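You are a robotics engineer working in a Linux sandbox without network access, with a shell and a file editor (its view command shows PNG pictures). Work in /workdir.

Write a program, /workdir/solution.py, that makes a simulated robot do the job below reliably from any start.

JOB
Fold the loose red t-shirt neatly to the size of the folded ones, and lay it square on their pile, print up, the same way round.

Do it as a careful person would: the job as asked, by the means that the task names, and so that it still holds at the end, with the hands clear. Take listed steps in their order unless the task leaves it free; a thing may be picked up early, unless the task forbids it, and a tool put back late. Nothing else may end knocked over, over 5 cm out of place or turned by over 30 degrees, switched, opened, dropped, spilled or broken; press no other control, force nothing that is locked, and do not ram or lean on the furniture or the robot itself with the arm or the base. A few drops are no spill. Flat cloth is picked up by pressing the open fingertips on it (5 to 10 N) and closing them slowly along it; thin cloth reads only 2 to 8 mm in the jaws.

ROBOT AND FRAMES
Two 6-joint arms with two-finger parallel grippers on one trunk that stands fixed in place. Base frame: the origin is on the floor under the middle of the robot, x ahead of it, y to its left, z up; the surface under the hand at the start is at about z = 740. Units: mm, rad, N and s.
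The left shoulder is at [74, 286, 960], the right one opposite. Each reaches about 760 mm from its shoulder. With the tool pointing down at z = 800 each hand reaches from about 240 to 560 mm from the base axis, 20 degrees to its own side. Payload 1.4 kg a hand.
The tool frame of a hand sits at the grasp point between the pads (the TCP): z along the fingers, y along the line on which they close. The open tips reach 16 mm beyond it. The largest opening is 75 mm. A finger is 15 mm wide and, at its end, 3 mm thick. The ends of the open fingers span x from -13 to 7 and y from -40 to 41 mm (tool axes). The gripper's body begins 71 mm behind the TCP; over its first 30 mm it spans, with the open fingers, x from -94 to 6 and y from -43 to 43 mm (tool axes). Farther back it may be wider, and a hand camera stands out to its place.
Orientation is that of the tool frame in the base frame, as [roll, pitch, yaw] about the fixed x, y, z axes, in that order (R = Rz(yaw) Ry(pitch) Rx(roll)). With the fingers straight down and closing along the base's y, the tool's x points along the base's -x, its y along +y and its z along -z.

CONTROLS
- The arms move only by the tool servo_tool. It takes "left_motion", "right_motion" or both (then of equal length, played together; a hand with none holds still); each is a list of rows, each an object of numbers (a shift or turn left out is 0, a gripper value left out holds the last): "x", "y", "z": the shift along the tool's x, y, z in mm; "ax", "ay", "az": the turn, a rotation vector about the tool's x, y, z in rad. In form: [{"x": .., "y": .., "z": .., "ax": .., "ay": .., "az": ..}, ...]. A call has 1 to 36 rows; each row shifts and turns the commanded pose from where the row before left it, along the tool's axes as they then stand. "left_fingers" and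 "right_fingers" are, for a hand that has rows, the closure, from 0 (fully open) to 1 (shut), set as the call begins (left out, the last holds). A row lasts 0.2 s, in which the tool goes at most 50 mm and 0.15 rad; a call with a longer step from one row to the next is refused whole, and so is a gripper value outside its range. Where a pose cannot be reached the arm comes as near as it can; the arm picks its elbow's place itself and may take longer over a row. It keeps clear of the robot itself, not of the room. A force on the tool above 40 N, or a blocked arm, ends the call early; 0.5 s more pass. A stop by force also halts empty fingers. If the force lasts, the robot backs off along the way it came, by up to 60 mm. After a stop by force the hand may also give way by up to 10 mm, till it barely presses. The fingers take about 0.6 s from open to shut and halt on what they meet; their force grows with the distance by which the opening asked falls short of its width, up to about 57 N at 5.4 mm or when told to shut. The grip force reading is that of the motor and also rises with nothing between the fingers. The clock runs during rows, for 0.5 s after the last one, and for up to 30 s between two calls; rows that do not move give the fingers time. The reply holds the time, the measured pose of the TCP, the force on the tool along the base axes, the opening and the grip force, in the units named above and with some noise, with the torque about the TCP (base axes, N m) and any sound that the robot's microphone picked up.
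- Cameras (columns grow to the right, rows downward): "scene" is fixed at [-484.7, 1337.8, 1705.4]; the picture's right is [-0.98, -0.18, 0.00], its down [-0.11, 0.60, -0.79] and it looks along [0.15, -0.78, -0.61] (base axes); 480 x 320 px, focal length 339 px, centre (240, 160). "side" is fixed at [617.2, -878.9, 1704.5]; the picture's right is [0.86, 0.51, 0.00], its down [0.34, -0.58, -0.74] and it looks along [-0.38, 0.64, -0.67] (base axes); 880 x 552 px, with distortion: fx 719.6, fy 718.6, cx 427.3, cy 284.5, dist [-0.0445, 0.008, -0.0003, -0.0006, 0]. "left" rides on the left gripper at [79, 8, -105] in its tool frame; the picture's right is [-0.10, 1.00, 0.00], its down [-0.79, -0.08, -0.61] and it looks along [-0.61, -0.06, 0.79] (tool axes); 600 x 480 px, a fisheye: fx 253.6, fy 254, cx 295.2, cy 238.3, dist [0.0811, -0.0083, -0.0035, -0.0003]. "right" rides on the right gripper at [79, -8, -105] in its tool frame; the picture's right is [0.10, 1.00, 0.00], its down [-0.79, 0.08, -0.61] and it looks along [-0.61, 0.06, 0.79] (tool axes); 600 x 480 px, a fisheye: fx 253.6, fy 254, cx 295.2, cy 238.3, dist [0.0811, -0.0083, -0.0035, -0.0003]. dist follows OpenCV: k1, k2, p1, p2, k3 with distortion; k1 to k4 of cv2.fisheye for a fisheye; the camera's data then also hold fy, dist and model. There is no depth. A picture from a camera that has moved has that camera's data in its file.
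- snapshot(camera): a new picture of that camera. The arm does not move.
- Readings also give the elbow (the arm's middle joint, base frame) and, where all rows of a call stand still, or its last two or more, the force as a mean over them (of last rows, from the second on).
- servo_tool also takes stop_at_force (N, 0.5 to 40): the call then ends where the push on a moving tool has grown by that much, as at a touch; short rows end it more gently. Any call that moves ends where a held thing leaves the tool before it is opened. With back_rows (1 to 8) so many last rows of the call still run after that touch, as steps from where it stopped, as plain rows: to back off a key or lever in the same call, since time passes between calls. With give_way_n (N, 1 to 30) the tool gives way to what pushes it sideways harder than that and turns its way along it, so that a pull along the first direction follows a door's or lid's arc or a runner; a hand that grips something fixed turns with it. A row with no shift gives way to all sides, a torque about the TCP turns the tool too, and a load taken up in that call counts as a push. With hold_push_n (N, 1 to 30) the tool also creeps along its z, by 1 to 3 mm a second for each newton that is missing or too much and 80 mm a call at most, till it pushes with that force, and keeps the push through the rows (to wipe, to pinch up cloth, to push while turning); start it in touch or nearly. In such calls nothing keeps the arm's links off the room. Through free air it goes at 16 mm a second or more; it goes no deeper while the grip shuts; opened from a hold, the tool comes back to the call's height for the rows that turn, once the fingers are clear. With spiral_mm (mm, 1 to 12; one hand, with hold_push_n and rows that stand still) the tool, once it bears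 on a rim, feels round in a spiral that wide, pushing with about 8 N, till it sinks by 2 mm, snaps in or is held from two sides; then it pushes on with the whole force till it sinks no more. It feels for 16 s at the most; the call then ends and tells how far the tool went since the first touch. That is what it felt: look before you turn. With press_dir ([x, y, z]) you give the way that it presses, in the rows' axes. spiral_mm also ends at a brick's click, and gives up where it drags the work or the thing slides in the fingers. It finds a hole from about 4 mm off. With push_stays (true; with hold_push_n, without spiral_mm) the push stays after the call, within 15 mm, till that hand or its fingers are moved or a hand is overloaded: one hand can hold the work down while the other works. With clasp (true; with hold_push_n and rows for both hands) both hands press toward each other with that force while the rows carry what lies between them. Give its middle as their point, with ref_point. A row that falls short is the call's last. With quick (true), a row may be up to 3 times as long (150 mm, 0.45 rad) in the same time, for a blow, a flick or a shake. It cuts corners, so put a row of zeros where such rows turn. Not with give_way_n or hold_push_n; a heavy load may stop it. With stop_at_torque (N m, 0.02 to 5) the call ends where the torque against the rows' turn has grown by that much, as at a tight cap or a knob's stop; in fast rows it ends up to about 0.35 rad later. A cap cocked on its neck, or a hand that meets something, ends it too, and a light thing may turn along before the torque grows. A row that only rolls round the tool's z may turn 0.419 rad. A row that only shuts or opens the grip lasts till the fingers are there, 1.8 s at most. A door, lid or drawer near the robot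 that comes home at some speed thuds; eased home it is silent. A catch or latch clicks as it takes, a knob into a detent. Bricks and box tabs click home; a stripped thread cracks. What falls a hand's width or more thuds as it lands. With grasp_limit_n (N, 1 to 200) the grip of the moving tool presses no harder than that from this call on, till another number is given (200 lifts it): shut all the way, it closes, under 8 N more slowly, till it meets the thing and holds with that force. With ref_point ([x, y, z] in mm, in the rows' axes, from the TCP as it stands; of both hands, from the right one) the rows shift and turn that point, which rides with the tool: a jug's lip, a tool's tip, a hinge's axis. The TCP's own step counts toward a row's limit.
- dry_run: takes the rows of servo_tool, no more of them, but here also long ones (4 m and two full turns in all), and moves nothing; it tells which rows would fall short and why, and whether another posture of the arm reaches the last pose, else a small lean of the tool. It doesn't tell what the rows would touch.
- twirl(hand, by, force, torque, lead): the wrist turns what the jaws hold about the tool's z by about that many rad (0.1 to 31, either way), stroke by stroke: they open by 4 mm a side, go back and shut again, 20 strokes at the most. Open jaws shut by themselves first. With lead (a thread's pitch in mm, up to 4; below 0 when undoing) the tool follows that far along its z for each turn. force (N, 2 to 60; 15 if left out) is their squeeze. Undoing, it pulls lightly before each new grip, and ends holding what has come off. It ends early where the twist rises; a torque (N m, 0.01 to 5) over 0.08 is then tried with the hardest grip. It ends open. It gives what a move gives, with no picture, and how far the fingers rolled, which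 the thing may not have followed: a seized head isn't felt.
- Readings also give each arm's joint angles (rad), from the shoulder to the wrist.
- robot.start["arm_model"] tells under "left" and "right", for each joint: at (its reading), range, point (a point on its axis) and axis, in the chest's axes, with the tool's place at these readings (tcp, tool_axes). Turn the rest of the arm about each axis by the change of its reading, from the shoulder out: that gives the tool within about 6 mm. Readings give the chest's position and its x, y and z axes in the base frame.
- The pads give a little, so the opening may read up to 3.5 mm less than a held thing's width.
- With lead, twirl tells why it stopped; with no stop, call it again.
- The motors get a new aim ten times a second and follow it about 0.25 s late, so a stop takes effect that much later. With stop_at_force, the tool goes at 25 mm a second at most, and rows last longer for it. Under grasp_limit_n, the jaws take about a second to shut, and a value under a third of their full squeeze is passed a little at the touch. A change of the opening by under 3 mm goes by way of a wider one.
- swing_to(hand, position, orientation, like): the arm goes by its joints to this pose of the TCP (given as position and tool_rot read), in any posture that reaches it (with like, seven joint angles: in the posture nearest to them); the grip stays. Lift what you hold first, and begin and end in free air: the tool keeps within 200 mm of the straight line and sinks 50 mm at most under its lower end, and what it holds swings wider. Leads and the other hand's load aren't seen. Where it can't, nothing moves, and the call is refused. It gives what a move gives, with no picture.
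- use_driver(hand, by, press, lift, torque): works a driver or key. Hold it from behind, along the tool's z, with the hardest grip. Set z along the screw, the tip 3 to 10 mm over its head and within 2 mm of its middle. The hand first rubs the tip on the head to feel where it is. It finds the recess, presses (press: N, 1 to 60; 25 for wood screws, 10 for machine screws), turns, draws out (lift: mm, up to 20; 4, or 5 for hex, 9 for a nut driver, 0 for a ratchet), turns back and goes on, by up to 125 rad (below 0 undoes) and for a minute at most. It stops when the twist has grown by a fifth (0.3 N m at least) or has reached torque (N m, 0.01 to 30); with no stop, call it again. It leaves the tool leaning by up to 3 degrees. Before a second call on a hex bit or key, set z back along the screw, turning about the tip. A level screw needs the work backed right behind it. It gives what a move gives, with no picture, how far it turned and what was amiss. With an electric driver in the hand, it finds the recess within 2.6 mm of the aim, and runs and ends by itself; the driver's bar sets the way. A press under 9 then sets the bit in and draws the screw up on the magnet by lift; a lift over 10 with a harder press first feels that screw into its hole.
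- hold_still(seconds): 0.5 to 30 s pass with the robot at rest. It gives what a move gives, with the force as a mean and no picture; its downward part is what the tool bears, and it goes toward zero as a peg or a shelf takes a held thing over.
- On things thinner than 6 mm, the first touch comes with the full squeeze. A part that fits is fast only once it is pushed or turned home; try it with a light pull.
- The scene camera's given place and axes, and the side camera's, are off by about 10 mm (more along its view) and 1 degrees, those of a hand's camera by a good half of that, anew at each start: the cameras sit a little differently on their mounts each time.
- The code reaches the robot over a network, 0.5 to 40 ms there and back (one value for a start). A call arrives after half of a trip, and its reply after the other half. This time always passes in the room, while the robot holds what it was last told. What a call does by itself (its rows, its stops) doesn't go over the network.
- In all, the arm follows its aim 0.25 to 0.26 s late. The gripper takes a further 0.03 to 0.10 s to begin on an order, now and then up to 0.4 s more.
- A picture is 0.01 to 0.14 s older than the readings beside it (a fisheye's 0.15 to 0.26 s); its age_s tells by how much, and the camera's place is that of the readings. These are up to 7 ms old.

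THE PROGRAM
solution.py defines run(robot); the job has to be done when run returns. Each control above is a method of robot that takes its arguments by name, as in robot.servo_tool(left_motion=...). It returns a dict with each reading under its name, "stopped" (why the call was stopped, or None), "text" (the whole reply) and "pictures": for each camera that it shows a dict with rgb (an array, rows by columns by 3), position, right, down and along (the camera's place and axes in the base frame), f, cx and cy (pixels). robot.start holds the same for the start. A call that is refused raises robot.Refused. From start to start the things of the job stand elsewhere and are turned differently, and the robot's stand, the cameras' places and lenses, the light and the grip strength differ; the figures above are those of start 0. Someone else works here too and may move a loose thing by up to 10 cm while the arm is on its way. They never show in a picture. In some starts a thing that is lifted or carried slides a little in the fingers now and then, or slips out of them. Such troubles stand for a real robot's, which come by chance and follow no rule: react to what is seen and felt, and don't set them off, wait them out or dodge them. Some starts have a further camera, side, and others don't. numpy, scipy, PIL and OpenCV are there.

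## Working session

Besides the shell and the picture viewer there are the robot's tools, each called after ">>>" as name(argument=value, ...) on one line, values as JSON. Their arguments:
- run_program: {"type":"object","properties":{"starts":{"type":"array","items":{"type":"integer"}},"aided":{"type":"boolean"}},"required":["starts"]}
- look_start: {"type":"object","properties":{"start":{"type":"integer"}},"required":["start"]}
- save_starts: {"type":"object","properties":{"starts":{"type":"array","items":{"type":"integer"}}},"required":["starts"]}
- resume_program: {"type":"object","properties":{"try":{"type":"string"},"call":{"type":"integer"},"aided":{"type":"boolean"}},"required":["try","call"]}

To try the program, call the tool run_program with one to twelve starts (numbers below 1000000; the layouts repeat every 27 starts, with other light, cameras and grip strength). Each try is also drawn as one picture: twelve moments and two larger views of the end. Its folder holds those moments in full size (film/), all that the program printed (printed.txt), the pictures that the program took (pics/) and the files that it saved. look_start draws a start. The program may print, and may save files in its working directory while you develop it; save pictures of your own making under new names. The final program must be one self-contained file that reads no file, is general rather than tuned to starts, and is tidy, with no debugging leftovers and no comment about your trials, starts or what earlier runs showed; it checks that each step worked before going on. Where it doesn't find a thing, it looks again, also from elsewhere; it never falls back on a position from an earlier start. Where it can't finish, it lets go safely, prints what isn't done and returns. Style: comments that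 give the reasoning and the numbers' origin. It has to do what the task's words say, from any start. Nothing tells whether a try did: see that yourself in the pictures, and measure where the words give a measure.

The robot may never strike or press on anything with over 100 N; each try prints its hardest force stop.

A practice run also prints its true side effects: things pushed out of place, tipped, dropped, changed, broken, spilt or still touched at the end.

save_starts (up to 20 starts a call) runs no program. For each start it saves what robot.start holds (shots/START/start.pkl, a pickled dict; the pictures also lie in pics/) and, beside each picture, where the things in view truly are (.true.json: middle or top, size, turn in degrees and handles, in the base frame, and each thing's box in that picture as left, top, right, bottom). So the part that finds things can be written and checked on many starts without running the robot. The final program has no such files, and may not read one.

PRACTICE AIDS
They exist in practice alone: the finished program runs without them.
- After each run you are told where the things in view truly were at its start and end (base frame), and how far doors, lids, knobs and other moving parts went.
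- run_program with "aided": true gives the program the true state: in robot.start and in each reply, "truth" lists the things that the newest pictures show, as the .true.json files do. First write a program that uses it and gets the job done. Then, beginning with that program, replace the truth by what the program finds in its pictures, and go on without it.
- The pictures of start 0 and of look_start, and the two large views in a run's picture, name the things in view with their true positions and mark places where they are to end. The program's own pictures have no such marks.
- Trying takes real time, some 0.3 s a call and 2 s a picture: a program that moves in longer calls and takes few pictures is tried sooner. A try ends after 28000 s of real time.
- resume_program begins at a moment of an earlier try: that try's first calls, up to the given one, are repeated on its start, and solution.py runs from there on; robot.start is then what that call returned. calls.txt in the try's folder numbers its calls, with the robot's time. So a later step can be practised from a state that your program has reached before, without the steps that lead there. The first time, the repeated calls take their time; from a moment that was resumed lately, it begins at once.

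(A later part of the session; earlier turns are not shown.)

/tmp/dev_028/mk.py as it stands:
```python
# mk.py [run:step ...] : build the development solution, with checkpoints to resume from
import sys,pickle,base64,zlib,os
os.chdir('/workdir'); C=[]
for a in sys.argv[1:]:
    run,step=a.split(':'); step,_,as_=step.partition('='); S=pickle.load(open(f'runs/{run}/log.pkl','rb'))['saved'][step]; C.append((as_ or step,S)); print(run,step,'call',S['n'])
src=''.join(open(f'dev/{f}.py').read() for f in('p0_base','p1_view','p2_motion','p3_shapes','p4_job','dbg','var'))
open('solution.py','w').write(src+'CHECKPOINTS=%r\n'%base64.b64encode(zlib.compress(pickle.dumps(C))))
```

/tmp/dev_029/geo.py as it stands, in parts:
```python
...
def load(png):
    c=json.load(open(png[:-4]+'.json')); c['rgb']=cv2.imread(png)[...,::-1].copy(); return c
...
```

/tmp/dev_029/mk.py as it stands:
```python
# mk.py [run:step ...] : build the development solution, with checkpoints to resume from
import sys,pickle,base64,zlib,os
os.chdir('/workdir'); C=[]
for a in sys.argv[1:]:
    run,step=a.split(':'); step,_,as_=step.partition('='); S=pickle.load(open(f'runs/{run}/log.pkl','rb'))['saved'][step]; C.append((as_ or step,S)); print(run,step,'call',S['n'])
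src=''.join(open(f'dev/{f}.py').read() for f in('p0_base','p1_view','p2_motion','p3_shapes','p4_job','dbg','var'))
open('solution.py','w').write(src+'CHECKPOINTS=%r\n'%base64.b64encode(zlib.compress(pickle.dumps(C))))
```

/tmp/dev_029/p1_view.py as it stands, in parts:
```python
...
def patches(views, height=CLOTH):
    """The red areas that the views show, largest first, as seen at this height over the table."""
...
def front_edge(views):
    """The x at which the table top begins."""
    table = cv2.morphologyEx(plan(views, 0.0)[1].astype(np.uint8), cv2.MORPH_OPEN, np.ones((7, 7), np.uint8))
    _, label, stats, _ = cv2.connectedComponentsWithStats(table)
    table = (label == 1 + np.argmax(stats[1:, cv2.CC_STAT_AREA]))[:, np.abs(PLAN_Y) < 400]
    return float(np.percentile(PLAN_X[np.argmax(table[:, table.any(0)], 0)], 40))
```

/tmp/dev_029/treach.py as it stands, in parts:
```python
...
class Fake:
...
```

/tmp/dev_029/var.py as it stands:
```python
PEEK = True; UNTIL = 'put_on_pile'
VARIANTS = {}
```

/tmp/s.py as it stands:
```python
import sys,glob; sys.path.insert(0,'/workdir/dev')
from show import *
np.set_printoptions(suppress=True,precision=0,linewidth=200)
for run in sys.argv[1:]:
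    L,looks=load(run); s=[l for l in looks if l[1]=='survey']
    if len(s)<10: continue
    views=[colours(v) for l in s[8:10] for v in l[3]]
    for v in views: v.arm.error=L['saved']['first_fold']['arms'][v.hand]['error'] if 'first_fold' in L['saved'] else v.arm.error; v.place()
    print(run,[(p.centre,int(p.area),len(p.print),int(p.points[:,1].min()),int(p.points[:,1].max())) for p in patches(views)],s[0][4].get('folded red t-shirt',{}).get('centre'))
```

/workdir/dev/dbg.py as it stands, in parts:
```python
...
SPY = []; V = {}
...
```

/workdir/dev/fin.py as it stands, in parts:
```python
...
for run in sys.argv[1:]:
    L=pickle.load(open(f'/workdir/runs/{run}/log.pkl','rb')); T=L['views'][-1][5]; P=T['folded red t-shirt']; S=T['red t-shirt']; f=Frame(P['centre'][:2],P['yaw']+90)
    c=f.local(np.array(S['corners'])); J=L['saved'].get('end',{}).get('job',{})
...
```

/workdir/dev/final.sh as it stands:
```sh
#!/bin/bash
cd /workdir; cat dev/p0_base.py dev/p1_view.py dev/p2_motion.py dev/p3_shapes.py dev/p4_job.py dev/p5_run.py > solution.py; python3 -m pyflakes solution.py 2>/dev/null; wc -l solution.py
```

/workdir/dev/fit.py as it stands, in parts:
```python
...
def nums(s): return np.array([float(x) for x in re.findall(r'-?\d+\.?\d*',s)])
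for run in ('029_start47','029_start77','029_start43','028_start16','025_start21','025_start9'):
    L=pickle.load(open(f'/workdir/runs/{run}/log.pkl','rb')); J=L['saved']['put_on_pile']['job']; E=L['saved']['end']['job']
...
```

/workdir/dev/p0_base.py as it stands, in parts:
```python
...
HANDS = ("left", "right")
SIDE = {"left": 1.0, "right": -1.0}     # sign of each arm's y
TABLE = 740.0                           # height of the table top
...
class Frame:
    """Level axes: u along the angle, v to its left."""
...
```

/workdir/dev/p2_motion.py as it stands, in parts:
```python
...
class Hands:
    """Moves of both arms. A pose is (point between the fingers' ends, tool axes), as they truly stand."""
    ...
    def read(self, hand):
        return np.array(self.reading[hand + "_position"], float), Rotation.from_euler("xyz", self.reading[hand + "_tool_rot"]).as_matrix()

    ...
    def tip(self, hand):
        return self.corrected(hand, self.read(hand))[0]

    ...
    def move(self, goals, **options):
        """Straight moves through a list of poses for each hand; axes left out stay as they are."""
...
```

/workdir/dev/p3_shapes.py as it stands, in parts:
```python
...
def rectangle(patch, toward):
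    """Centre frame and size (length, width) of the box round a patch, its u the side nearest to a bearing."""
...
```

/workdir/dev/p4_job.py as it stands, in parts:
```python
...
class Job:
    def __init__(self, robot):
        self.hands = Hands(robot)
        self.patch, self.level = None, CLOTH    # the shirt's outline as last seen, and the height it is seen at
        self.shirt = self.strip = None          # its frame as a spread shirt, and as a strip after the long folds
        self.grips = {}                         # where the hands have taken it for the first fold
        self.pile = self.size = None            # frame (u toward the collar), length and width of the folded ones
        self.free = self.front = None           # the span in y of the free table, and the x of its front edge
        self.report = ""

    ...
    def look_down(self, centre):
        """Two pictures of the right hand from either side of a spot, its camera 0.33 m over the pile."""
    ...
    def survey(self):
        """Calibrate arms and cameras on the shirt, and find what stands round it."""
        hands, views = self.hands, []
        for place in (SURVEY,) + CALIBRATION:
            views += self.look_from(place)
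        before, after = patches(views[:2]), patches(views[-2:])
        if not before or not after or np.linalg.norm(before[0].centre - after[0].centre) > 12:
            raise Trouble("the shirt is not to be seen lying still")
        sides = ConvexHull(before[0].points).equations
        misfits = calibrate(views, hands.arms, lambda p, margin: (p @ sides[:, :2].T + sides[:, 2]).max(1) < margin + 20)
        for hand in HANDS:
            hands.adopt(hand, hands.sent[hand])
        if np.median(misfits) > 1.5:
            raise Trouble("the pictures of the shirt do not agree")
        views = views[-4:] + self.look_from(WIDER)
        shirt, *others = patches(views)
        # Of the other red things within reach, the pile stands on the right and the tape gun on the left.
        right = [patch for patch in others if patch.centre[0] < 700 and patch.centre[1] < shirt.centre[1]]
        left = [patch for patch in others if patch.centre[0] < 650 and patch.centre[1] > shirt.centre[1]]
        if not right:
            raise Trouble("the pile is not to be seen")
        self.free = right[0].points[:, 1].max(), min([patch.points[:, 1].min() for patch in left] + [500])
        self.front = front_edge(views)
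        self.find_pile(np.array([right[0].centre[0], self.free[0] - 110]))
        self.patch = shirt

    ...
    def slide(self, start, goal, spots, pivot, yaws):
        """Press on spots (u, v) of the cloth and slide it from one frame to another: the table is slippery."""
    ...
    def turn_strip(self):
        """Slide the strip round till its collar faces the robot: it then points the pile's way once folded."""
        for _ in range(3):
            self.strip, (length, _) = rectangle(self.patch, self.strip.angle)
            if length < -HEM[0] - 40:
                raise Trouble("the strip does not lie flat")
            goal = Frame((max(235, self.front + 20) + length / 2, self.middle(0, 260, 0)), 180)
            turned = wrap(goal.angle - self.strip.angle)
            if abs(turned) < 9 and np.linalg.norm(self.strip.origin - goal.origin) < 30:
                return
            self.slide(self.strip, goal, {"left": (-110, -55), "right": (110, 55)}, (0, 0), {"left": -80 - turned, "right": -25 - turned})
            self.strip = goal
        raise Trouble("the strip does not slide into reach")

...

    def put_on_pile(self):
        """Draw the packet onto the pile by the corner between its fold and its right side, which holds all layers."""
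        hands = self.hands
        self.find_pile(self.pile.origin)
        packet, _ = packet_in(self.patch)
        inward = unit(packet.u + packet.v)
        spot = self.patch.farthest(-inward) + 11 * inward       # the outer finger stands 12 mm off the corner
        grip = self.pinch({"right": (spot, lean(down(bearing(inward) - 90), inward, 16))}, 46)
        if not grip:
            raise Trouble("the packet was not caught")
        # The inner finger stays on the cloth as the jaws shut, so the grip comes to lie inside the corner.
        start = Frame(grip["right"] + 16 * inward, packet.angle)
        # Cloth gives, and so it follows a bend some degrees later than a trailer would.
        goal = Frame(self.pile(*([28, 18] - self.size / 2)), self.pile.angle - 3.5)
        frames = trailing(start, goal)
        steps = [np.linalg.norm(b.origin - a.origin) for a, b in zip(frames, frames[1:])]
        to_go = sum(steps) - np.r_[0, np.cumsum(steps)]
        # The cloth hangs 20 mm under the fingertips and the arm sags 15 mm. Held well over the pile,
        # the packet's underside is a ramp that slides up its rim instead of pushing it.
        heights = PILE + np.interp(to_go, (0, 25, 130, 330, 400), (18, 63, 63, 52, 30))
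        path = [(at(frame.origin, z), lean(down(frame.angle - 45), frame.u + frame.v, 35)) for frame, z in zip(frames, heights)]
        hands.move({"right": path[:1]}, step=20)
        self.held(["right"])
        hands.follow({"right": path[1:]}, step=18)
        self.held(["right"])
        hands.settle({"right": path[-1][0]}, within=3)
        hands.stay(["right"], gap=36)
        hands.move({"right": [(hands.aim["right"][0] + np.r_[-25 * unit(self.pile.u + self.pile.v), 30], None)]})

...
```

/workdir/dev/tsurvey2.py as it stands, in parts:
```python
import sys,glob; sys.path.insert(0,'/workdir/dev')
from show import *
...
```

View /workdir/view/a.png

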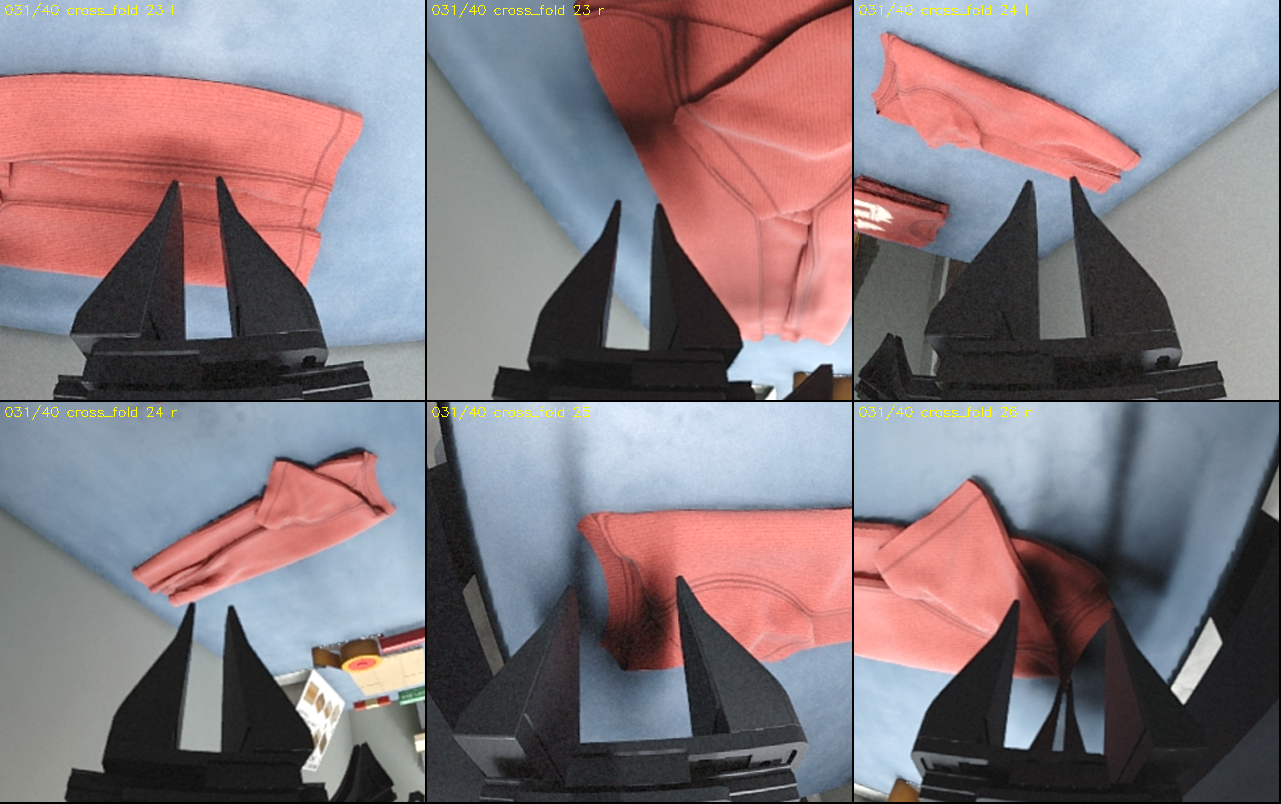

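```bash
cd /workdir; cat dev/var.py; cp dev/var.py /tmp/var0.py; python3 - <<'E'
def sub(f,a,b):
    s=open(f).read(); assert s.count(a)==1,(f,a,s.count(a)); open(f,'w').write(s.replace(a,b))
sub('dev/p4_job.py','''        # Of the other red things within reach, the pile stands on the right and the tape gun on the left.
        right = [patch for patch in others if patch.centre[0] < 700 and patch.centre[1] < shirt.centre[1]]
        left = [patch for patch in others if patch.centre[0] < 650 and patch.centre[1] > shirt.centre[1]]
''','''        # Of the other red things with table round them, the pile stands on the right and the tape gun on the left.
        others = [patch for patch in others if patch.seen.mean() > 0.3]
        right = [patch for patch in others if patch.centre[1] < shirt.centre[1] and len(patch.print) > 100]
        left = [patch for patch in others if patch.centre[1] > shirt.centre[1] and patch.centre[0] < self.front + 450]
''')
sub('dev/p4_job.py','''        self.front = front_edge(views)
''','')
sub('dev/p4_job.py','''        shirt, *others = patches(views)
''','''        self.front = front_edge(views)
        shirt, *others = patches(views)
''')
E
cat >> dev/var.py <<'E'
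def _cf(self):
    self.turn_strip(); raise SystemExit
def _cf(self):
    self.turn_strip()
Job.cross_fold = _cf; UNTIL = 'cross_fold'
E
python3 dev/mk.py 031_start40:cross_fold; sed -n 108,113p runs/031_start40/calls.txt | cut -c1-150
```

```text
PEEK = False; UNTIL = 'inspect'
VARIANTS = {}
031_start40 cross_fold call 110
108 131.0 s snapshot
109 131.0 s snapshot
110 131.1 s snapshot
111 134.1 s servo_tool
112 134.5 s snapshot
113 134.5 s snapshot
```

>>> resume_program(try="031_start40", call=110, aided=true)

```text
start 40: the program ran to its end; ended at 150 s after 16 calls; force stops 0; side effects: none; picture: runs/032_start40/film.png
truly, at the start (base frame, mm): red t-shirt middle [431.0, 72.0, 744.0], its own corners (two of the hem, then the upper outer ends) [[209.0, 229.0, 756.0], [417.0, -29.0, 749.0], [568.0, -159.0, 743.0], [491.0, 123.0, 749.0]], the middle of its top edge [622.0, 103.0, 742.0], 82% lying open; red tape gun middle [355.0, 485.0, 769.0], turned 0.0 degrees; folded red t-shirt middle [338.0, -342.0, 771.0], turned -90.0 degrees; folded red t-shirt middle [348.0, -339.0, 750.0], turned -92.0 degrees
truly, at the end (base frame, mm): red t-shirt middle [445.0, 27.0, 747.0], its own corners (two of the hem, then the upper outer ends) [[666.0, 56.0, 755.0], [674.0, 15.0, 753.0], [337.0, 95.0, 747.0], [322.0, -24.0, 755.0]], the middle of its top edge [248.0, 13.0, 742.0], 50% lying open; folded red t-shirt middle [338.0, -342.0, 771.0], turned -90.0 degrees; folded red t-shirt middle [348.0, -339.0, 750.0], turned -92.0 degrees; red tape gun middle [355.0, 485.0, 769.0], turned 0.0 degrees
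truly, parts that move: brown carton right wall turns from 90 (shut) to 0 (open) degrees: 2 at the start, 2 to 2 on the way, 2 at the end; brown carton right bottom flap turns from 90 (shut) to 0 (open) degrees: -0 at the start, -0 to -0 on the way, -0 at the end; brown carton back wall turns from 90 (shut) to 0 (open) degrees: 178 at the start, 178 to 178 on the way, 178 at the end; brown carton back top flap turns from 90 (shut) to 0 (open) degrees: 0 at the start, 0 to 0 on the way, 0 at the end; brown carton back bottom flap turns from 90 (shut) to 0 (open) degrees: 0 at the start, 0 to 0 on the way, 0 at the end
```

```bash
cd /workdir; grep -v "^ *{" runs/032_start40/trace.txt | cut -c1-200 | sed 's/_cf.turn_strip.//' | head -22; BOX=170,720,-270,290 H=10 python3 dev/show.py a 4 1.75 'cross_fold' 032_start40; sed -n 108,125p runs/031_start40/calls.txt | cut -c1-150 | tr '\n' ';'
```

```text
resumed cross_fold 13 ['stopped', 'text', 'clock', 'left_position', 'left_tool_rot', 'left_force', 'left_wrist_torque', 'left_finger_gap', 'left_finger_force', 'left_joint angles', 'left_elbow', 'righ
layout 13 {}
== cross_fold after call 110
    rectangle@turn_strip  [536.  16.] -91.0 [436.8 179.5]
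111 t=134.1 r=   3 slide.approach.travel | l n9 [486 127  79] off[3 0 5] F[-3  1  0] g16.2 | r n9 [589 -95  81] off[1 0 5] F[-3 -1  0] g16.8 
    drift@approach [482.6 127.3] [-3.1 -7.6]
    drift@approach [588.8 -94.6] [-5.9  7.6]
114 t=135.8 r=   8 slide.touch.travel | l n3 [488 126  33] off[ 5 -1 10] F[0 1 0] g16.2 | r n3 [591 -94  29] off[2 0 6] F[-3 -1  0] g16.8 
115 t=136.6 r=  10 slide.touch.settle | l n1 [483 127  18] off[ 4 -1  7] F[0 0 0] g16.2 | r n1 [591 -95  26] off[ 4  0 10] F[2 1 0] g16.8 
116 t=137.3 r=  14 slide.touch.settle | l n1 [482 127  18] off[ 4 -1  6] F[0 0 1] g16.2 | r n1 [586 -96  15] off[ 1 -1  4] F[1 0 1] g16.8 
117 t=138.1 r=  20 slide.touch.settle | l n1 [482 127  18] off[ 4 -1  5] F[0 0 0] g16.2 | r n1 [588 -95  20] off[ 1 -1  4] F[-3 -2  0] g16.8 
118 t=140.2 r=  41 slide.touch.stay.stay | l n8 [485 126   3] off[  6  -2 -10] F[ 0 -1  3] g16.2 | r n8 [596 -91  12] off[ 9  2 -4] F[-4 -2  2] g16.8 
119 t=141.8 r=  60 slide.wipe | l n3 [497 135   3] off[ 0 -5 -9] F[-2  0  4] g16.2 | r n3 [ 545 -102    8] off[18  7 -7] F[-1 -2  3] g14.5 
120 t=143.6 r=  76 slide.wipe | l n6 [536 133   3] off[-3  1 -7] F[-3  2  4] g16.2 | r n6 [ 448 -100    6] off[24  5 -9] F[3 0 6] g15.4 
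121 t=145.6 r=  92 slide.wipe | l n7 [573  73   7] off[ 6  6 -3] F[-4  2  2] g16.2 | r n7 [342 -41   6] off[23  6 -9] F[ 2 -1  6] g15.4 
122 t=146.7 r= 101 slide.lift_off | l n2 [570  71  21] off[  3   4 -10] F[-3  2  1] g16.2 | r n2 [326 -47  26] off[ 7  0 -6] F[ 0  1 -1] g15.4 
123 t=149.5 r= 104 slide.see.look_from.travel | l n11 [382 213 296] off[ 2 -7 -3] F[ 0  0 -1] g16.2 | r n11 [ 379 -215  296] off[ 0  5 -4] F[1 1 0] g15.4 
    rectangle@turn_strip  [465.  23.] 182.0 [441.1 183.1]
    side picture, call 126
    TRUTH ('own_corners', [[666.0, 56.0, 755.0], [674.0, 15.0, 753.0], [337.0, 95.0, 747.0], [322.0, -24.0, 755.0]]) ('neck', [248.0, 13.0, 742.0]) ('top_z', 765.0) ('corners', [[256.0, 99.0, 747.0], 
    result 
108 131.0 s snapshot;109 131.0 s snapshot;110 131.1 s snapshot;111 134.1 s servo_tool;112 134.5 s snapshot;113 134.5 s snapshot;114 135.8 s servo_tool;115 136.6 s servo_tool;116 139.2 s servo_tool;117 140.3 s servo_tool;118 142.3 s servo_tool;119 144.1 s servo_tool;120 145.1 s servo_tool;121 147.9 s servo_tool;122 148.4 s snapshot;123 148.4 s snapshot;124 150.7 s servo_tool;125 151.1 s snapshot;
```

View /workdir/view/a.png

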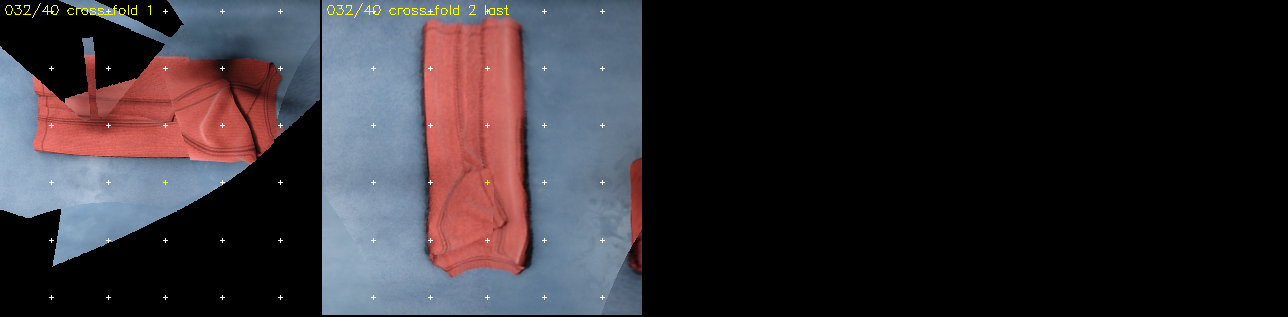

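```bash
cd /workdir; cp /tmp/var0.py dev/var.py; python3 - <<'E'
def sub(f,a,b):
    s=open(f).read(); assert s.count(a)==1,(f,a,s.count(a)); open(f,'w').write(s.replace(a,b))
J='dev/p4_job.py'
sub(J,'''            self.slide(self.strip, goal, {"left": (-110, -55), "right": (110, 55)}, (0, 0), {"left": -80 - turned, "right": -25 - turned})
''','''            # The right hand presses on the bare back below the collar, clear of the cuffs that could catch a finger.
            self.slide(self.strip, goal, {"left": (-130, -50), "right": (178, 0)}, (0, 0),
                       {"left": -80 - turned, "right": -25 - turned})
''')
sub(J,'''        for hand in HANDS:
            x, y, z = hands.aim[hand][0]
            with suppress(Trouble):
                hands.move({hand: [((x, y + 25 * SIDE[hand], max(z, TABLE + 130)), None)]})
''','''        for hand in sorted(HANDS, key=lambda hand: -hands.aim[hand][0][2]):     # the higher may be in the other's way
            x, y, z = hands.aim[hand][0]
            with suppress(Trouble):
                hands.move({hand: [((x, y + aside * SIDE[hand], max(z, TABLE + up)), None) for aside, up in ((15, 70), (70, 130))]})
''')
sub(J,'''self.pile(*([28, 18] - self.size / 2))''','''self.pile(28 - self.size[0] / 2, 31 - self.width / 2)''')
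sub(J,'''            self.strip, (length, _) = rectangle(self.patch, self.strip.angle)
''','''            self.strip, (length, self.width) = rectangle(self.patch, self.strip.angle)
''')
sub(J,'''        self.grips = {} ''','''        self.width = None                       # of the strip
        self.grips = {} ''')
E
python3 dev/mk.py; cat > /tmp/t.py <<'E'
import sys; sys.path.insert(0,'/workdir/dev')
from treach import *
m.SPY[:]=[type('X',(),dict(cams=[],n=0,layout=0,truth={}))]; m.PEEK=False
m.Hands.look=lambda s,h=0:[]; m.Job.find_pile=lambda s,n:None; m.Job.held=lambda s,h:None; m.Hands.holds=lambda s,h:True
m.Job.approach=lambda s,spots,g,c:spots; m.note=lambda *a:None
L=pickle.load(open('/workdir/runs/031_start35/log.pkl','rb'))['saved']
F=Fake(L['cross_fold']); J=F.job; F.Refused=KeyError
class Done(Exception): pass
def see(s,n): raise Done
m.Job.see=see
try: J.turn_strip()
except Done: print('slide',F.worst,[J.hands.tip(h) for h in m.HANDS])
for run,pile in (('029_start77',((584,-349),-14)),('031_start35',((317,-488),-1)),('031_start35',((513,-401),0))):
    L=pickle.load(open(f'/workdir/runs/{run}/log.pkl','rb'))['saved']; F=Fake(L['put_on_pile']); J=F.job; F.Refused=KeyError; J.pile=m.Frame(*pile); J.width=190
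    t=m.trailing
    def tr(a,b):
        f=t(a,b); print([(*x.origin.round().astype(int).tolist(),round(x.angle)) for x in f[::6]]); return f
    m.trailing=tr; J.put_on_pile(); m.trailing=t; print(F.worst); F.worst=9; J.look_down(J.pile.origin); print('look',F.worst)
E
python3 /tmp/t.py
```

```text
slide 0.2521083875879042 [array([582.48,  83.19, 796.83]), array([274.66,  33.19, 797.86])]
[(550, -82, 14), (600, -108, 34), (654, -123, 54), (686, -137, 63), (706, -163, 67), (722, -203, 68), (733, -256, 65), (729, -319, 58), (694, -382, 43), (606, -416, 16), (492, -392, -18)]
0.2570679852017663
look 0.3425333302455251
[(501, -43, 7), (517, -64, 17), (537, -90, 27), (546, -120, 33), (546, -160, 36), (536, -211, 36), (515, -274, 33), (480, -347, 29), (426, -423, 21), (345, -495, 10), (235, -551, -4)]
0.3320387714307538
look 0.12059502005495437
[(501, -43, 7), (539, -72, 25), (588, -96, 44), (619, -116, 54), (638, -145, 59), (649, -188, 60), (653, -245, 57), (644, -312, 51), (609, -382, 39), (538, -440, 21), (433, -465, -3)]
0.3320387714307538
look 0.16492643430595555
```

>>> run_program(starts=[38,40,28,30,32,34,39,44,51], aided=true)

```text
start 38: the program ran to its end; ended at 223 s after 169 calls; force stops 0; side effects: none; picture: runs/033_start38/film.png
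truly, at the start (base frame, mm): red t-shirt middle [535.0, 58.0, 744.0], its own corners (two of the hem, then the upper outer ends) [[394.0, 291.0, 756.0], [483.0, -28.0, 749.0], [568.0, -207.0, 743.0], [611.0, 82.0, 749.0]], the middle of its top edge [723.0, 11.0, 742.0], 82% lying open; red tape gun middle [455.0, 486.0, 769.0], turned 0.0 degrees
truly, at the end (base frame, mm): red t-shirt middle [594.0, -358.0, 791.0], its own corners (two of the hem, then the upper outer ends) [[701.0, -372.0, 782.0], [682.0, -421.0, 788.0], [645.0, -321.0, 798.0], [612.0, -406.0, 791.0]], the middle of its top edge [687.0, -399.0, 793.0], 26% lying open; folded red t-shirt middle [560.0, -372.0, 771.0], turned -117.0 degrees; folded red t-shirt middle [591.0, -352.0, 750.0], turned -109.0 degrees; red tape gun middle [455.0, 486.0, 769.0], turned 0.0 degrees
truly, parts that move: brown carton right bottom flap turns from 90 (shut) to 0 (open) degrees: -0 at the start, -0 to -0 on the way, -0 at the end; brown carton right wall turns from 90 (shut) to 0 (open) degrees: 2 at the start, 2 to 2 on the way, 2 at the end; brown carton back bottom flap turns from 90 (shut) to 0 (open) degrees: 0 at the start, 0 to 0 on the way, 0 at the end
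FAILED inspect Trouble('the shirt measures 591 x 240 mm on a pile of 223 x 190 mm, is turned by -42 degrees and reaches 274 mm beyond the pile')
the shirt measures 591 x 240 mm on a pile of 223 x 190 mm, is turned by -42 degrees and reaches 274 mm beyond the pile

start 40: the program ran to its end; ended at 232 s after 183 calls; force stops 0; side effects: child tee is still touched; picture: runs/033_start40/film.png
truly, at the start (base frame, mm): red t-shirt middle [431.0, 72.0, 744.0], its own corners (two of the hem, then the upper outer ends) [[209.0, 229.0, 756.0], [417.0, -29.0, 749.0], [568.0, -159.0, 743.0], [491.0, 123.0, 749.0]], the middle of its top edge [622.0, 103.0, 742.0], 82% lying open; red tape gun middle [355.0, 485.0, 769.0], turned 0.0 degrees; folded red t-shirt middle [338.0, -342.0, 771.0], turned -90.0 degrees; folded red t-shirt middle [348.0, -339.0, 750.0], turned -92.0 degrees
truly, at the end (base frame, mm): red t-shirt middle [412.0, 40.0, 747.0], its own corners (two of the hem, then the upper outer ends) [[632.0, 53.0, 753.0], [633.0, 26.0, 756.0], [304.0, 106.0, 746.0], [286.0, -12.0, 754.0]], the middle of its top edge [219.0, 40.0, 742.0], 49% lying open; folded red t-shirt middle [338.0, -342.0, 771.0], turned -90.0 degrees; folded red t-shirt middle [348.0, -339.0, 750.0], turned -92.0 degrees; red tape gun middle [355.0, 485.0, 769.0], turned 0.0 degrees
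truly, parts that move: brown carton right bottom flap turns from 90 (shut) to 0 (open) degrees: -0 at the start, -0 to -0 on the way, -0 at the end; brown carton back wall turns from 90 (shut) to 0 (open) degrees: 178 at the start, 178 to 178 on the way, 178 at the end; brown carton right wall turns from 90 (shut) to 0 (open) degrees: 2 at the start, 2 to 2 on the way, 2 at the end; brown carton right top flap turns from 90 (shut) to 0 (open) degrees: -0 at the start, -0 to -0 on the way, -0 at the end; brown carton back top flap turns from 90 (shut) to 0 (open) degrees: 0 at the start, 0 to 0 on the way, 0 at the end; brown carton back bottom flap turns from 90 (shut) to 0 (open) degrees: 0 at the start, 0 to 0 on the way, 0 at the end
FAILED cross_fold Trouble('a move was cut short: out of reach')

start 28: the program ran to its end; ended at 215 s after 164 calls; force stops 0; side effects: none; picture: runs/033_start28/film.png
truly, at the start (base frame, mm): red t-shirt middle [479.0, 29.0, 744.0], its own corners (two of the hem, then the upper outer ends) [[270.0, 201.0, 756.0], [459.0, -70.0, 750.0], [599.0, -211.0, 743.0], [543.0, 76.0, 749.0]], the middle of its top edge [672.0, 46.0, 742.0], 82% lying open; folded red t-shirt middle [442.0, -420.0, 771.0], turned -97.0 degrees; folded red t-shirt middle [452.0, -423.0, 750.0], turned -100.0 degrees; red tape gun middle [406.0, 435.0, 769.0], turned 0.0 degrees
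truly, at the end (base frame, mm): red t-shirt middle [440.0, -425.0, 793.0], its own corners (two of the hem, then the upper outer ends) [[566.0, -406.0, 795.0], [530.0, -480.0, 794.0], [491.0, -384.0, 802.0], [396.0, -410.0, 792.0]], the middle of its top edge [543.0, -450.0, 789.0], 28% lying open; folded red t-shirt middle [442.0, -420.0, 771.0], turned -97.0 degrees; folded red t-shirt middle [452.0, -423.0, 750.0], turned -100.0 degrees; red tape gun middle [406.0, 435.0, 769.0], turned 0.0 degrees
truly, parts that move: brown carton back bottom flap turns from 90 (shut) to 0 (open) degrees: 0 at the start, 0 to 0 on the way, 0 at the end; brown carton back wall turns from 90 (shut) to 0 (open) degrees: 178 at the start, 178 to 178 on the way, 178 at the end; brown carton right top flap turns from 90 (shut) to 0 (open) degrees: -0 at the start, -0 to -0 on the way, -0 at the end; brown carton back top flap turns from 90 (shut) to 0 (open) degrees: 0 at the start, 0 to 0 on the way, 0 at the end; brown carton right bottom flap turns from 90 (shut) to 0 (open) degrees: -0 at the start, -0 to -0 on the way, -0 at the end; brown carton right wall turns from 90 (shut) to 0 (open) degrees: 2 at the start, 2 to 2 on the way, 2 at the end
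the shirt measures 229 x 201 mm on a pile of 223 x 190 mm, is turned by -6 degrees and reaches 21 mm beyond the pile

start 30: the program ran to its end; ended at 208 s after 165 calls; force stops 0; side effects: none; picture: runs/033_start30/film.png
truly, at the start (base frame, mm): red t-shirt middle [472.0, 84.0, 744.0], its own corners (two of the hem, then the upper outer ends) [[381.0, 339.0, 756.0], [404.0, 9.0, 749.0], [452.0, -183.0, 743.0], [552.0, 91.0, 749.0]], the middle of its top edge [647.0, 0.0, 742.0], 82% lying open; folded red t-shirt middle [434.0, -334.0, 771.0], turned -98.0 degrees; folded red t-shirt middle [444.0, -338.0, 750.0], turned -101.0 degrees; red tape gun middle [406.0, 485.0, 769.0], turned 0.0 degrees
truly, at the end (base frame, mm): red t-shirt middle [428.0, -337.0, 793.0], its own corners (two of the hem, then the upper outer ends) [[558.0, -334.0, 791.0], [538.0, -398.0, 796.0], [463.0, -293.0, 802.0], [383.0, -330.0, 793.0]], the middle of its top edge [515.0, -364.0, 787.0], 29% lying open; folded red t-shirt middle [434.0, -334.0, 771.0], turned -98.0 degrees; folded red t-shirt middle [444.0, -338.0, 750.0], turned -101.0 degrees; red tape gun middle [406.0, 485.0, 769.0], turned 0.0 degrees
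truly, parts that move: brown carton back bottom flap turns from 90 (shut) to 0 (open) degrees: 0 at the start, 0 to 0 on the way, 0 at the end; brown carton back wall turns from 90 (shut) to 0 (open) degrees: 178 at the start, 178 to 178 on the way, 178 at the end; brown carton right top flap turns from 90 (shut) to 0 (open) degrees: -0 at the start, -0 to -0 on the way, -0 at the end; brown carton right bottom flap turns from 90 (shut) to 0 (open) degrees: -0 at the start, -0 to -0 on the way, -0 at the end; brown carton right wall turns from 90 (shut) to 0 (open) degrees: 2 at the start, 2 to 2 on the way, 2 at the end
the shirt measures 229 x 197 mm on a pile of 221 x 188 mm, is turned by -5 degrees and reaches 17 mm beyond the pile

start 32: the program ran to its end; ended at 214 s after 163 calls; force stops 0; side effects: none; picture: runs/033_start32/film.png
truly, at the start (base frame, mm): red t-shirt middle [498.0, 49.0, 744.0], its own corners (two of the hem, then the upper outer ends) [[316.0, 250.0, 756.0], [464.0, -46.0, 750.0], [582.0, -206.0, 743.0], [569.0, 86.0, 749.0]], the middle of its top edge [692.0, 38.0, 742.0], 82% lying open; folded red t-shirt middle [459.0, -414.0, 771.0], turned -74.0 degrees; folded red t-shirt middle [468.0, -402.0, 750.0], turned -77.0 degrees; red tape gun middle [405.0, 435.0, 769.0], turned 0.0 degrees
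truly, at the end (base frame, mm): red t-shirt middle [450.0, -417.0, 793.0], its own corners (two of the hem, then the upper outer ends) [[531.0, -361.0, 791.0], [542.0, -403.0, 798.0], [479.0, -368.0, 800.0], [498.0, -438.0, 791.0]], the middle of its top edge [550.0, -388.0, 796.0], 27% lying open; folded red t-shirt middle [459.0, -414.0, 771.0], turned -74.0 degrees; folded red t-shirt middle [468.0, -402.0, 750.0], turned -77.0 degrees; red tape gun middle [405.0, 435.0, 769.0], turned 0.0 degrees
truly, parts that move: brown carton right wall turns from 90 (shut) to 0 (open) degrees: 2 at the start, 2 to 2 on the way, 2 at the end; brown carton back bottom flap turns from 90 (shut) to 0 (open) degrees: 0 at the start, 0 to 0 on the way, 0 at the end; brown carton back wall turns from 90 (shut) to 0 (open) degrees: 178 at the start, 178 to 178 on the way, 178 at the end; brown carton right top flap turns from 90 (shut) to 0 (open) degrees: -0 at the start, -0 to -0 on the way, -0 at the end; brown carton back top flap turns from 90 (shut) to 0 (open) degrees: 0 at the start, 0 to 0 on the way, 0 at the end; brown carton right bottom flap turns from 90 (shut) to 0 (open) degrees: -0 at the start, -0 to -0 on the way, -0 at the end
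the shirt measures 216 x 201 mm on a pile of 222 x 189 mm, is turned by -0 degrees and reaches 8 mm beyond the pile

start 34: the program ran to its end; ended at 218 s after 162 calls; force stops 0; side effects: none; picture: runs/033_start34/film.png
truly, at the start (base frame, mm): red t-shirt middle [378.0, -34.0, 744.0], its own corners (two of the hem, then the upper outer ends) [[235.0, 197.0, 756.0], [327.0, -121.0, 749.0], [416.0, -299.0, 743.0], [454.0, -9.0, 749.0]], the middle of its top edge [567.0, -78.0, 742.0], 81% lying open; red tape gun middle [356.0, 385.0, 769.0], turned 0.0 degrees; folded red t-shirt middle [399.0, -470.0, 771.0], turned -94.0 degrees; folded red t-shirt middle [409.0, -471.0, 750.0], turned -97.0 degrees
truly, at the end (base frame, mm): red t-shirt middle [384.0, -461.0, 794.0], its own corners (two of the hem, then the upper outer ends) [[505.0, -431.0, 792.0], [503.0, -497.0, 790.0], [414.0, -411.0, 804.0], [337.0, -467.0, 796.0]], the middle of its top edge [485.0, -458.0, 787.0], 27% lying open; folded red t-shirt middle [399.0, -470.0, 771.0], turned -94.0 degrees; folded red t-shirt middle [409.0, -471.0, 750.0], turned -97.0 degrees; red tape gun middle [356.0, 385.0, 769.0], turned 0.0 degrees
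truly, parts that move: brown carton right wall turns from 90 (shut) to 0 (open) degrees: 2 at the start, 2 to 2 on the way, 2 at the end; brown carton right bottom flap turns from 90 (shut) to 0 (open) degrees: -0 at the start, -0 to -0 on the way, -0 at the end; brown carton right top flap turns from 90 (shut) to 0 (open) degrees: -0 at the start, -0 to -0 on the way, -0 at the end; brown carton back wall turns from 90 (shut) to 0 (open) degrees: 178 at the start, 178 to 178 on the way, 178 at the end; brown carton back bottom flap turns from 90 (shut) to 0 (open) degrees: 0 at the start, 0 to 0 on the way, 0 at the end; brown carton back top flap turns from 90 (shut) to 0 (open) degrees: 0 at the start, 0 to 0 on the way, 0 at the end
the shirt measures 218 x 193 mm on a pile of 223 x 190 mm, is turned by 2 degrees and reaches 10 mm beyond the pile

start 39: the program ran to its end; ended at 100 s after 112 calls; force stops 0; side effects: none; picture: runs/033_start39/film.png
truly, at the start (base frame, mm): red t-shirt middle [433.0, -52.0, 744.0], its own corners (two of the hem, then the upper outer ends) [[328.0, 199.0, 756.0], [368.0, -129.0, 749.0], [427.0, -319.0, 743.0], [511.0, -40.0, 749.0]], the middle of its top edge [611.0, -126.0, 742.0], 81% lying open; folded red t-shirt middle [317.0, -488.0, 771.0], turned -91.0 degrees; folded red t-shirt middle [327.0, -486.0, 750.0], turned -93.0 degrees; red tape gun middle [356.0, 335.0, 769.0], turned 0.0 degrees
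truly, at the end (base frame, mm): red t-shirt middle [433.0, -52.0, 744.0], its own corners (two of the hem, then the upper outer ends) [[328.0, 199.0, 756.0], [368.0, -129.0, 749.0], [427.0, -319.0, 743.0], [511.0, -40.0, 749.0]], the middle of its top edge [611.0, -126.0, 742.0], 81% lying open; folded red t-shirt middle [317.0, -488.0, 771.0], turned -91.0 degrees; folded red t-shirt middle [327.0, -486.0, 750.0], turned -93.0 degrees; brown carton back wall middle [337.0, 550.0, 751.0], turned to 178.0 degrees (shut 90.0, open 0.0); brown carton right wall middle [337.0, 515.0, 744.0], turned to 2.0 degrees (shut 90.0, open 0.0); brown carton back bottom flap middle [256.0, 550.0, 751.0], turned to 0.0 degrees (shut 90.0, open 0.0); brown carton back top flap middle [418.0, 550.0, 751.0], turned to 0.0 degrees (shut 90.0, open 0.0); red tape gun middle [356.0, 335.0, 769.0], turned 0.0 degrees; brown carton front bottom flap middle [256.0, 690.0, 742.0], turned to 0.0 degrees (shut 90.0, open 0.0); brown carton front top flap middle [418.0, 690.0, 742.0], turned to 0.0 degrees (shut 90.0, open 0.0); brown carton left wall middle [337.0, 725.0, 748.0], turned to 2.0 degrees (shut 90.0, open 0.0); carton leaflet middle [641.0, 620.0, 873.0], turned -90.0 degrees; brown carton left bottom flap middle [260.0, 725.0, 748.0], turned to 0.0 degrees (shut 90.0, open 0.0); brown carton left top flap middle [414.0, 725.0, 748.0], turned to 0.0 degrees (shut 90.0, open 0.0)
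truly, parts that move: brown carton right wall turns from 90 (shut) to 0 (open) degrees: 2 at the start, 2 to 2 on the way, 2 at the end; brown carton right bottom flap turns from 90 (shut) to 0 (open) degrees: -0 at the start, -0 to -0 on the way, -0 at the end; brown carton back wall turns from 90 (shut) to 0 (open) degrees: 178 at the start, 178 to 178 on the way, 178 at the end; brown carton back bottom flap turns from 90 (shut) to 0 (open) degrees: 0 at the start, 0 to 0 on the way, 0 at the end; brown carton back top flap turns from 90 (shut) to 0 (open) degrees: 0 at the start, 0 to 0 on the way, 0 at the end; brown carton right top flap turns from 90 (shut) to 0 (open) degrees: -0 at the start, -0 to -0 on the way, -0 at the end; brown carton front top flap turns from 90 (shut) to 0 (open) degrees: 0 at the start, 0 to 0 on the way, 0 at the end; brown carton front bottom flap turns from 90 (shut) to 0 (open) degrees: 0 at the start, 0 to 0 on the way, 0 at the end
FAILED survey Trouble('the pile is not to be seen')

start 44: the program ran to its end; ended at 208 s after 179 calls; force stops 0; side effects: none; picture: runs/033_start44/film.png
truly, at the start (base frame, mm): red t-shirt middle [437.0, 56.0, 744.0], its own corners (two of the hem, then the upper outer ends) [[315.0, 299.0, 756.0], [379.0, -26.0, 749.0], [451.0, -211.0, 743.0], [515.0, 74.0, 749.0]], the middle of its top edge [621.0, -5.0, 742.0], 82% lying open; folded red t-shirt middle [432.0, -341.0, 771.0], turned -102.0 degrees; folded red t-shirt middle [441.0, -343.0, 750.0], turned -104.0 degrees; red tape gun middle [356.0, 485.0, 769.0], turned 0.0 degrees
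truly, at the end (base frame, mm): red t-shirt middle [413.0, 46.0, 746.0], its own corners (two of the hem, then the upper outer ends) [[643.0, 119.0, 753.0], [629.0, 38.0, 754.0], [283.0, 95.0, 749.0], [307.0, 15.0, 758.0]], the middle of its top edge [222.0, 37.0, 742.0], 54% lying open; folded red t-shirt middle [432.0, -341.0, 771.0], turned -102.0 degrees; red tape gun middle [356.0, 485.0, 769.0], turned 0.0 degrees; folded red t-shirt middle [441.0, -343.0, 750.0], turned -104.0 degrees
truly, parts that move: brown carton right top flap turns from 90 (shut) to 0 (open) degrees: -0 at the start, -0 to -0 on the way, -0 at the end; brown carton right bottom flap turns from 90 (shut) to 0 (open) degrees: -0 at the start, -0 to -0 on the way, -0 at the end; brown carton back wall turns from 90 (shut) to 0 (open) degrees: 178 at the start, 178 to 178 on the way, 178 at the end; brown carton back top flap turns from 90 (shut) to 0 (open) degrees: 0 at the start, 0 to 0 on the way, 0 at the end; brown carton back bottom flap turns from 90 (shut) to 0 (open) degrees: 0 at the start, 0 to 0 on the way, 0 at the end; brown carton right wall turns from 90 (shut) to 0 (open) degrees: 2 at the start, 2 to 2 on the way, 2 at the end
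FAILED cross_fold Trouble('the shirt does not lie where it was seen')

start 51: the program ran to its end; ended at 216 s after 166 calls; force stops 0; side effects: none; picture: runs/033_start51/film.png
truly, at the start (base frame, mm): red t-shirt middle [452.0, 90.0, 744.0], its own corners (two of the hem, then the upper outer ends) [[271.0, 292.0, 756.0], [416.0, -5.0, 749.0], [533.0, -165.0, 743.0], [522.0, 126.0, 749.0]], the middle of its top edge [645.0, 77.0, 742.0], 82% lying open; folded red t-shirt middle [444.0, -360.0, 771.0], turned -74.0 degrees; folded red t-shirt middle [453.0, -348.0, 750.0], turned -76.0 degrees; red tape gun middle [455.0, 486.0, 769.0], turned 0.0 degrees
truly, at the end (base frame, mm): red t-shirt middle [417.0, -347.0, 794.0], its own corners (two of the hem, then the upper outer ends) [[518.0, -298.0, 792.0], [536.0, -335.0, 799.0], [416.0, -280.0, 807.0], [373.0, -381.0, 791.0]], the middle of its top edge [513.0, -317.0, 797.0], 27% lying open; folded red t-shirt middle [444.0, -360.0, 771.0], turned -74.0 degrees; folded red t-shirt middle [453.0, -348.0, 750.0], turned -76.0 degrees; red tape gun middle [455.0, 486.0, 769.0], turned 0.0 degrees
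truly, parts that move: brown carton right bottom flap turns from 90 (shut) to 0 (open) degrees: -0 at the start, -0 to -0 on the way, -0 at the end; brown carton right wall turns from 90 (shut) to 0 (open) degrees: 2 at the start, 2 to 2 on the way, 2 at the end; brown carton back bottom flap turns from 90 (shut) to 0 (open) degrees: 0 at the start, 0 to 0 on the way, 0 at the end
the shirt measures 215 x 203 mm on a pile of 223 x 190 mm, is turned by 1 degrees and reaches 24 mm beyond the pile
```

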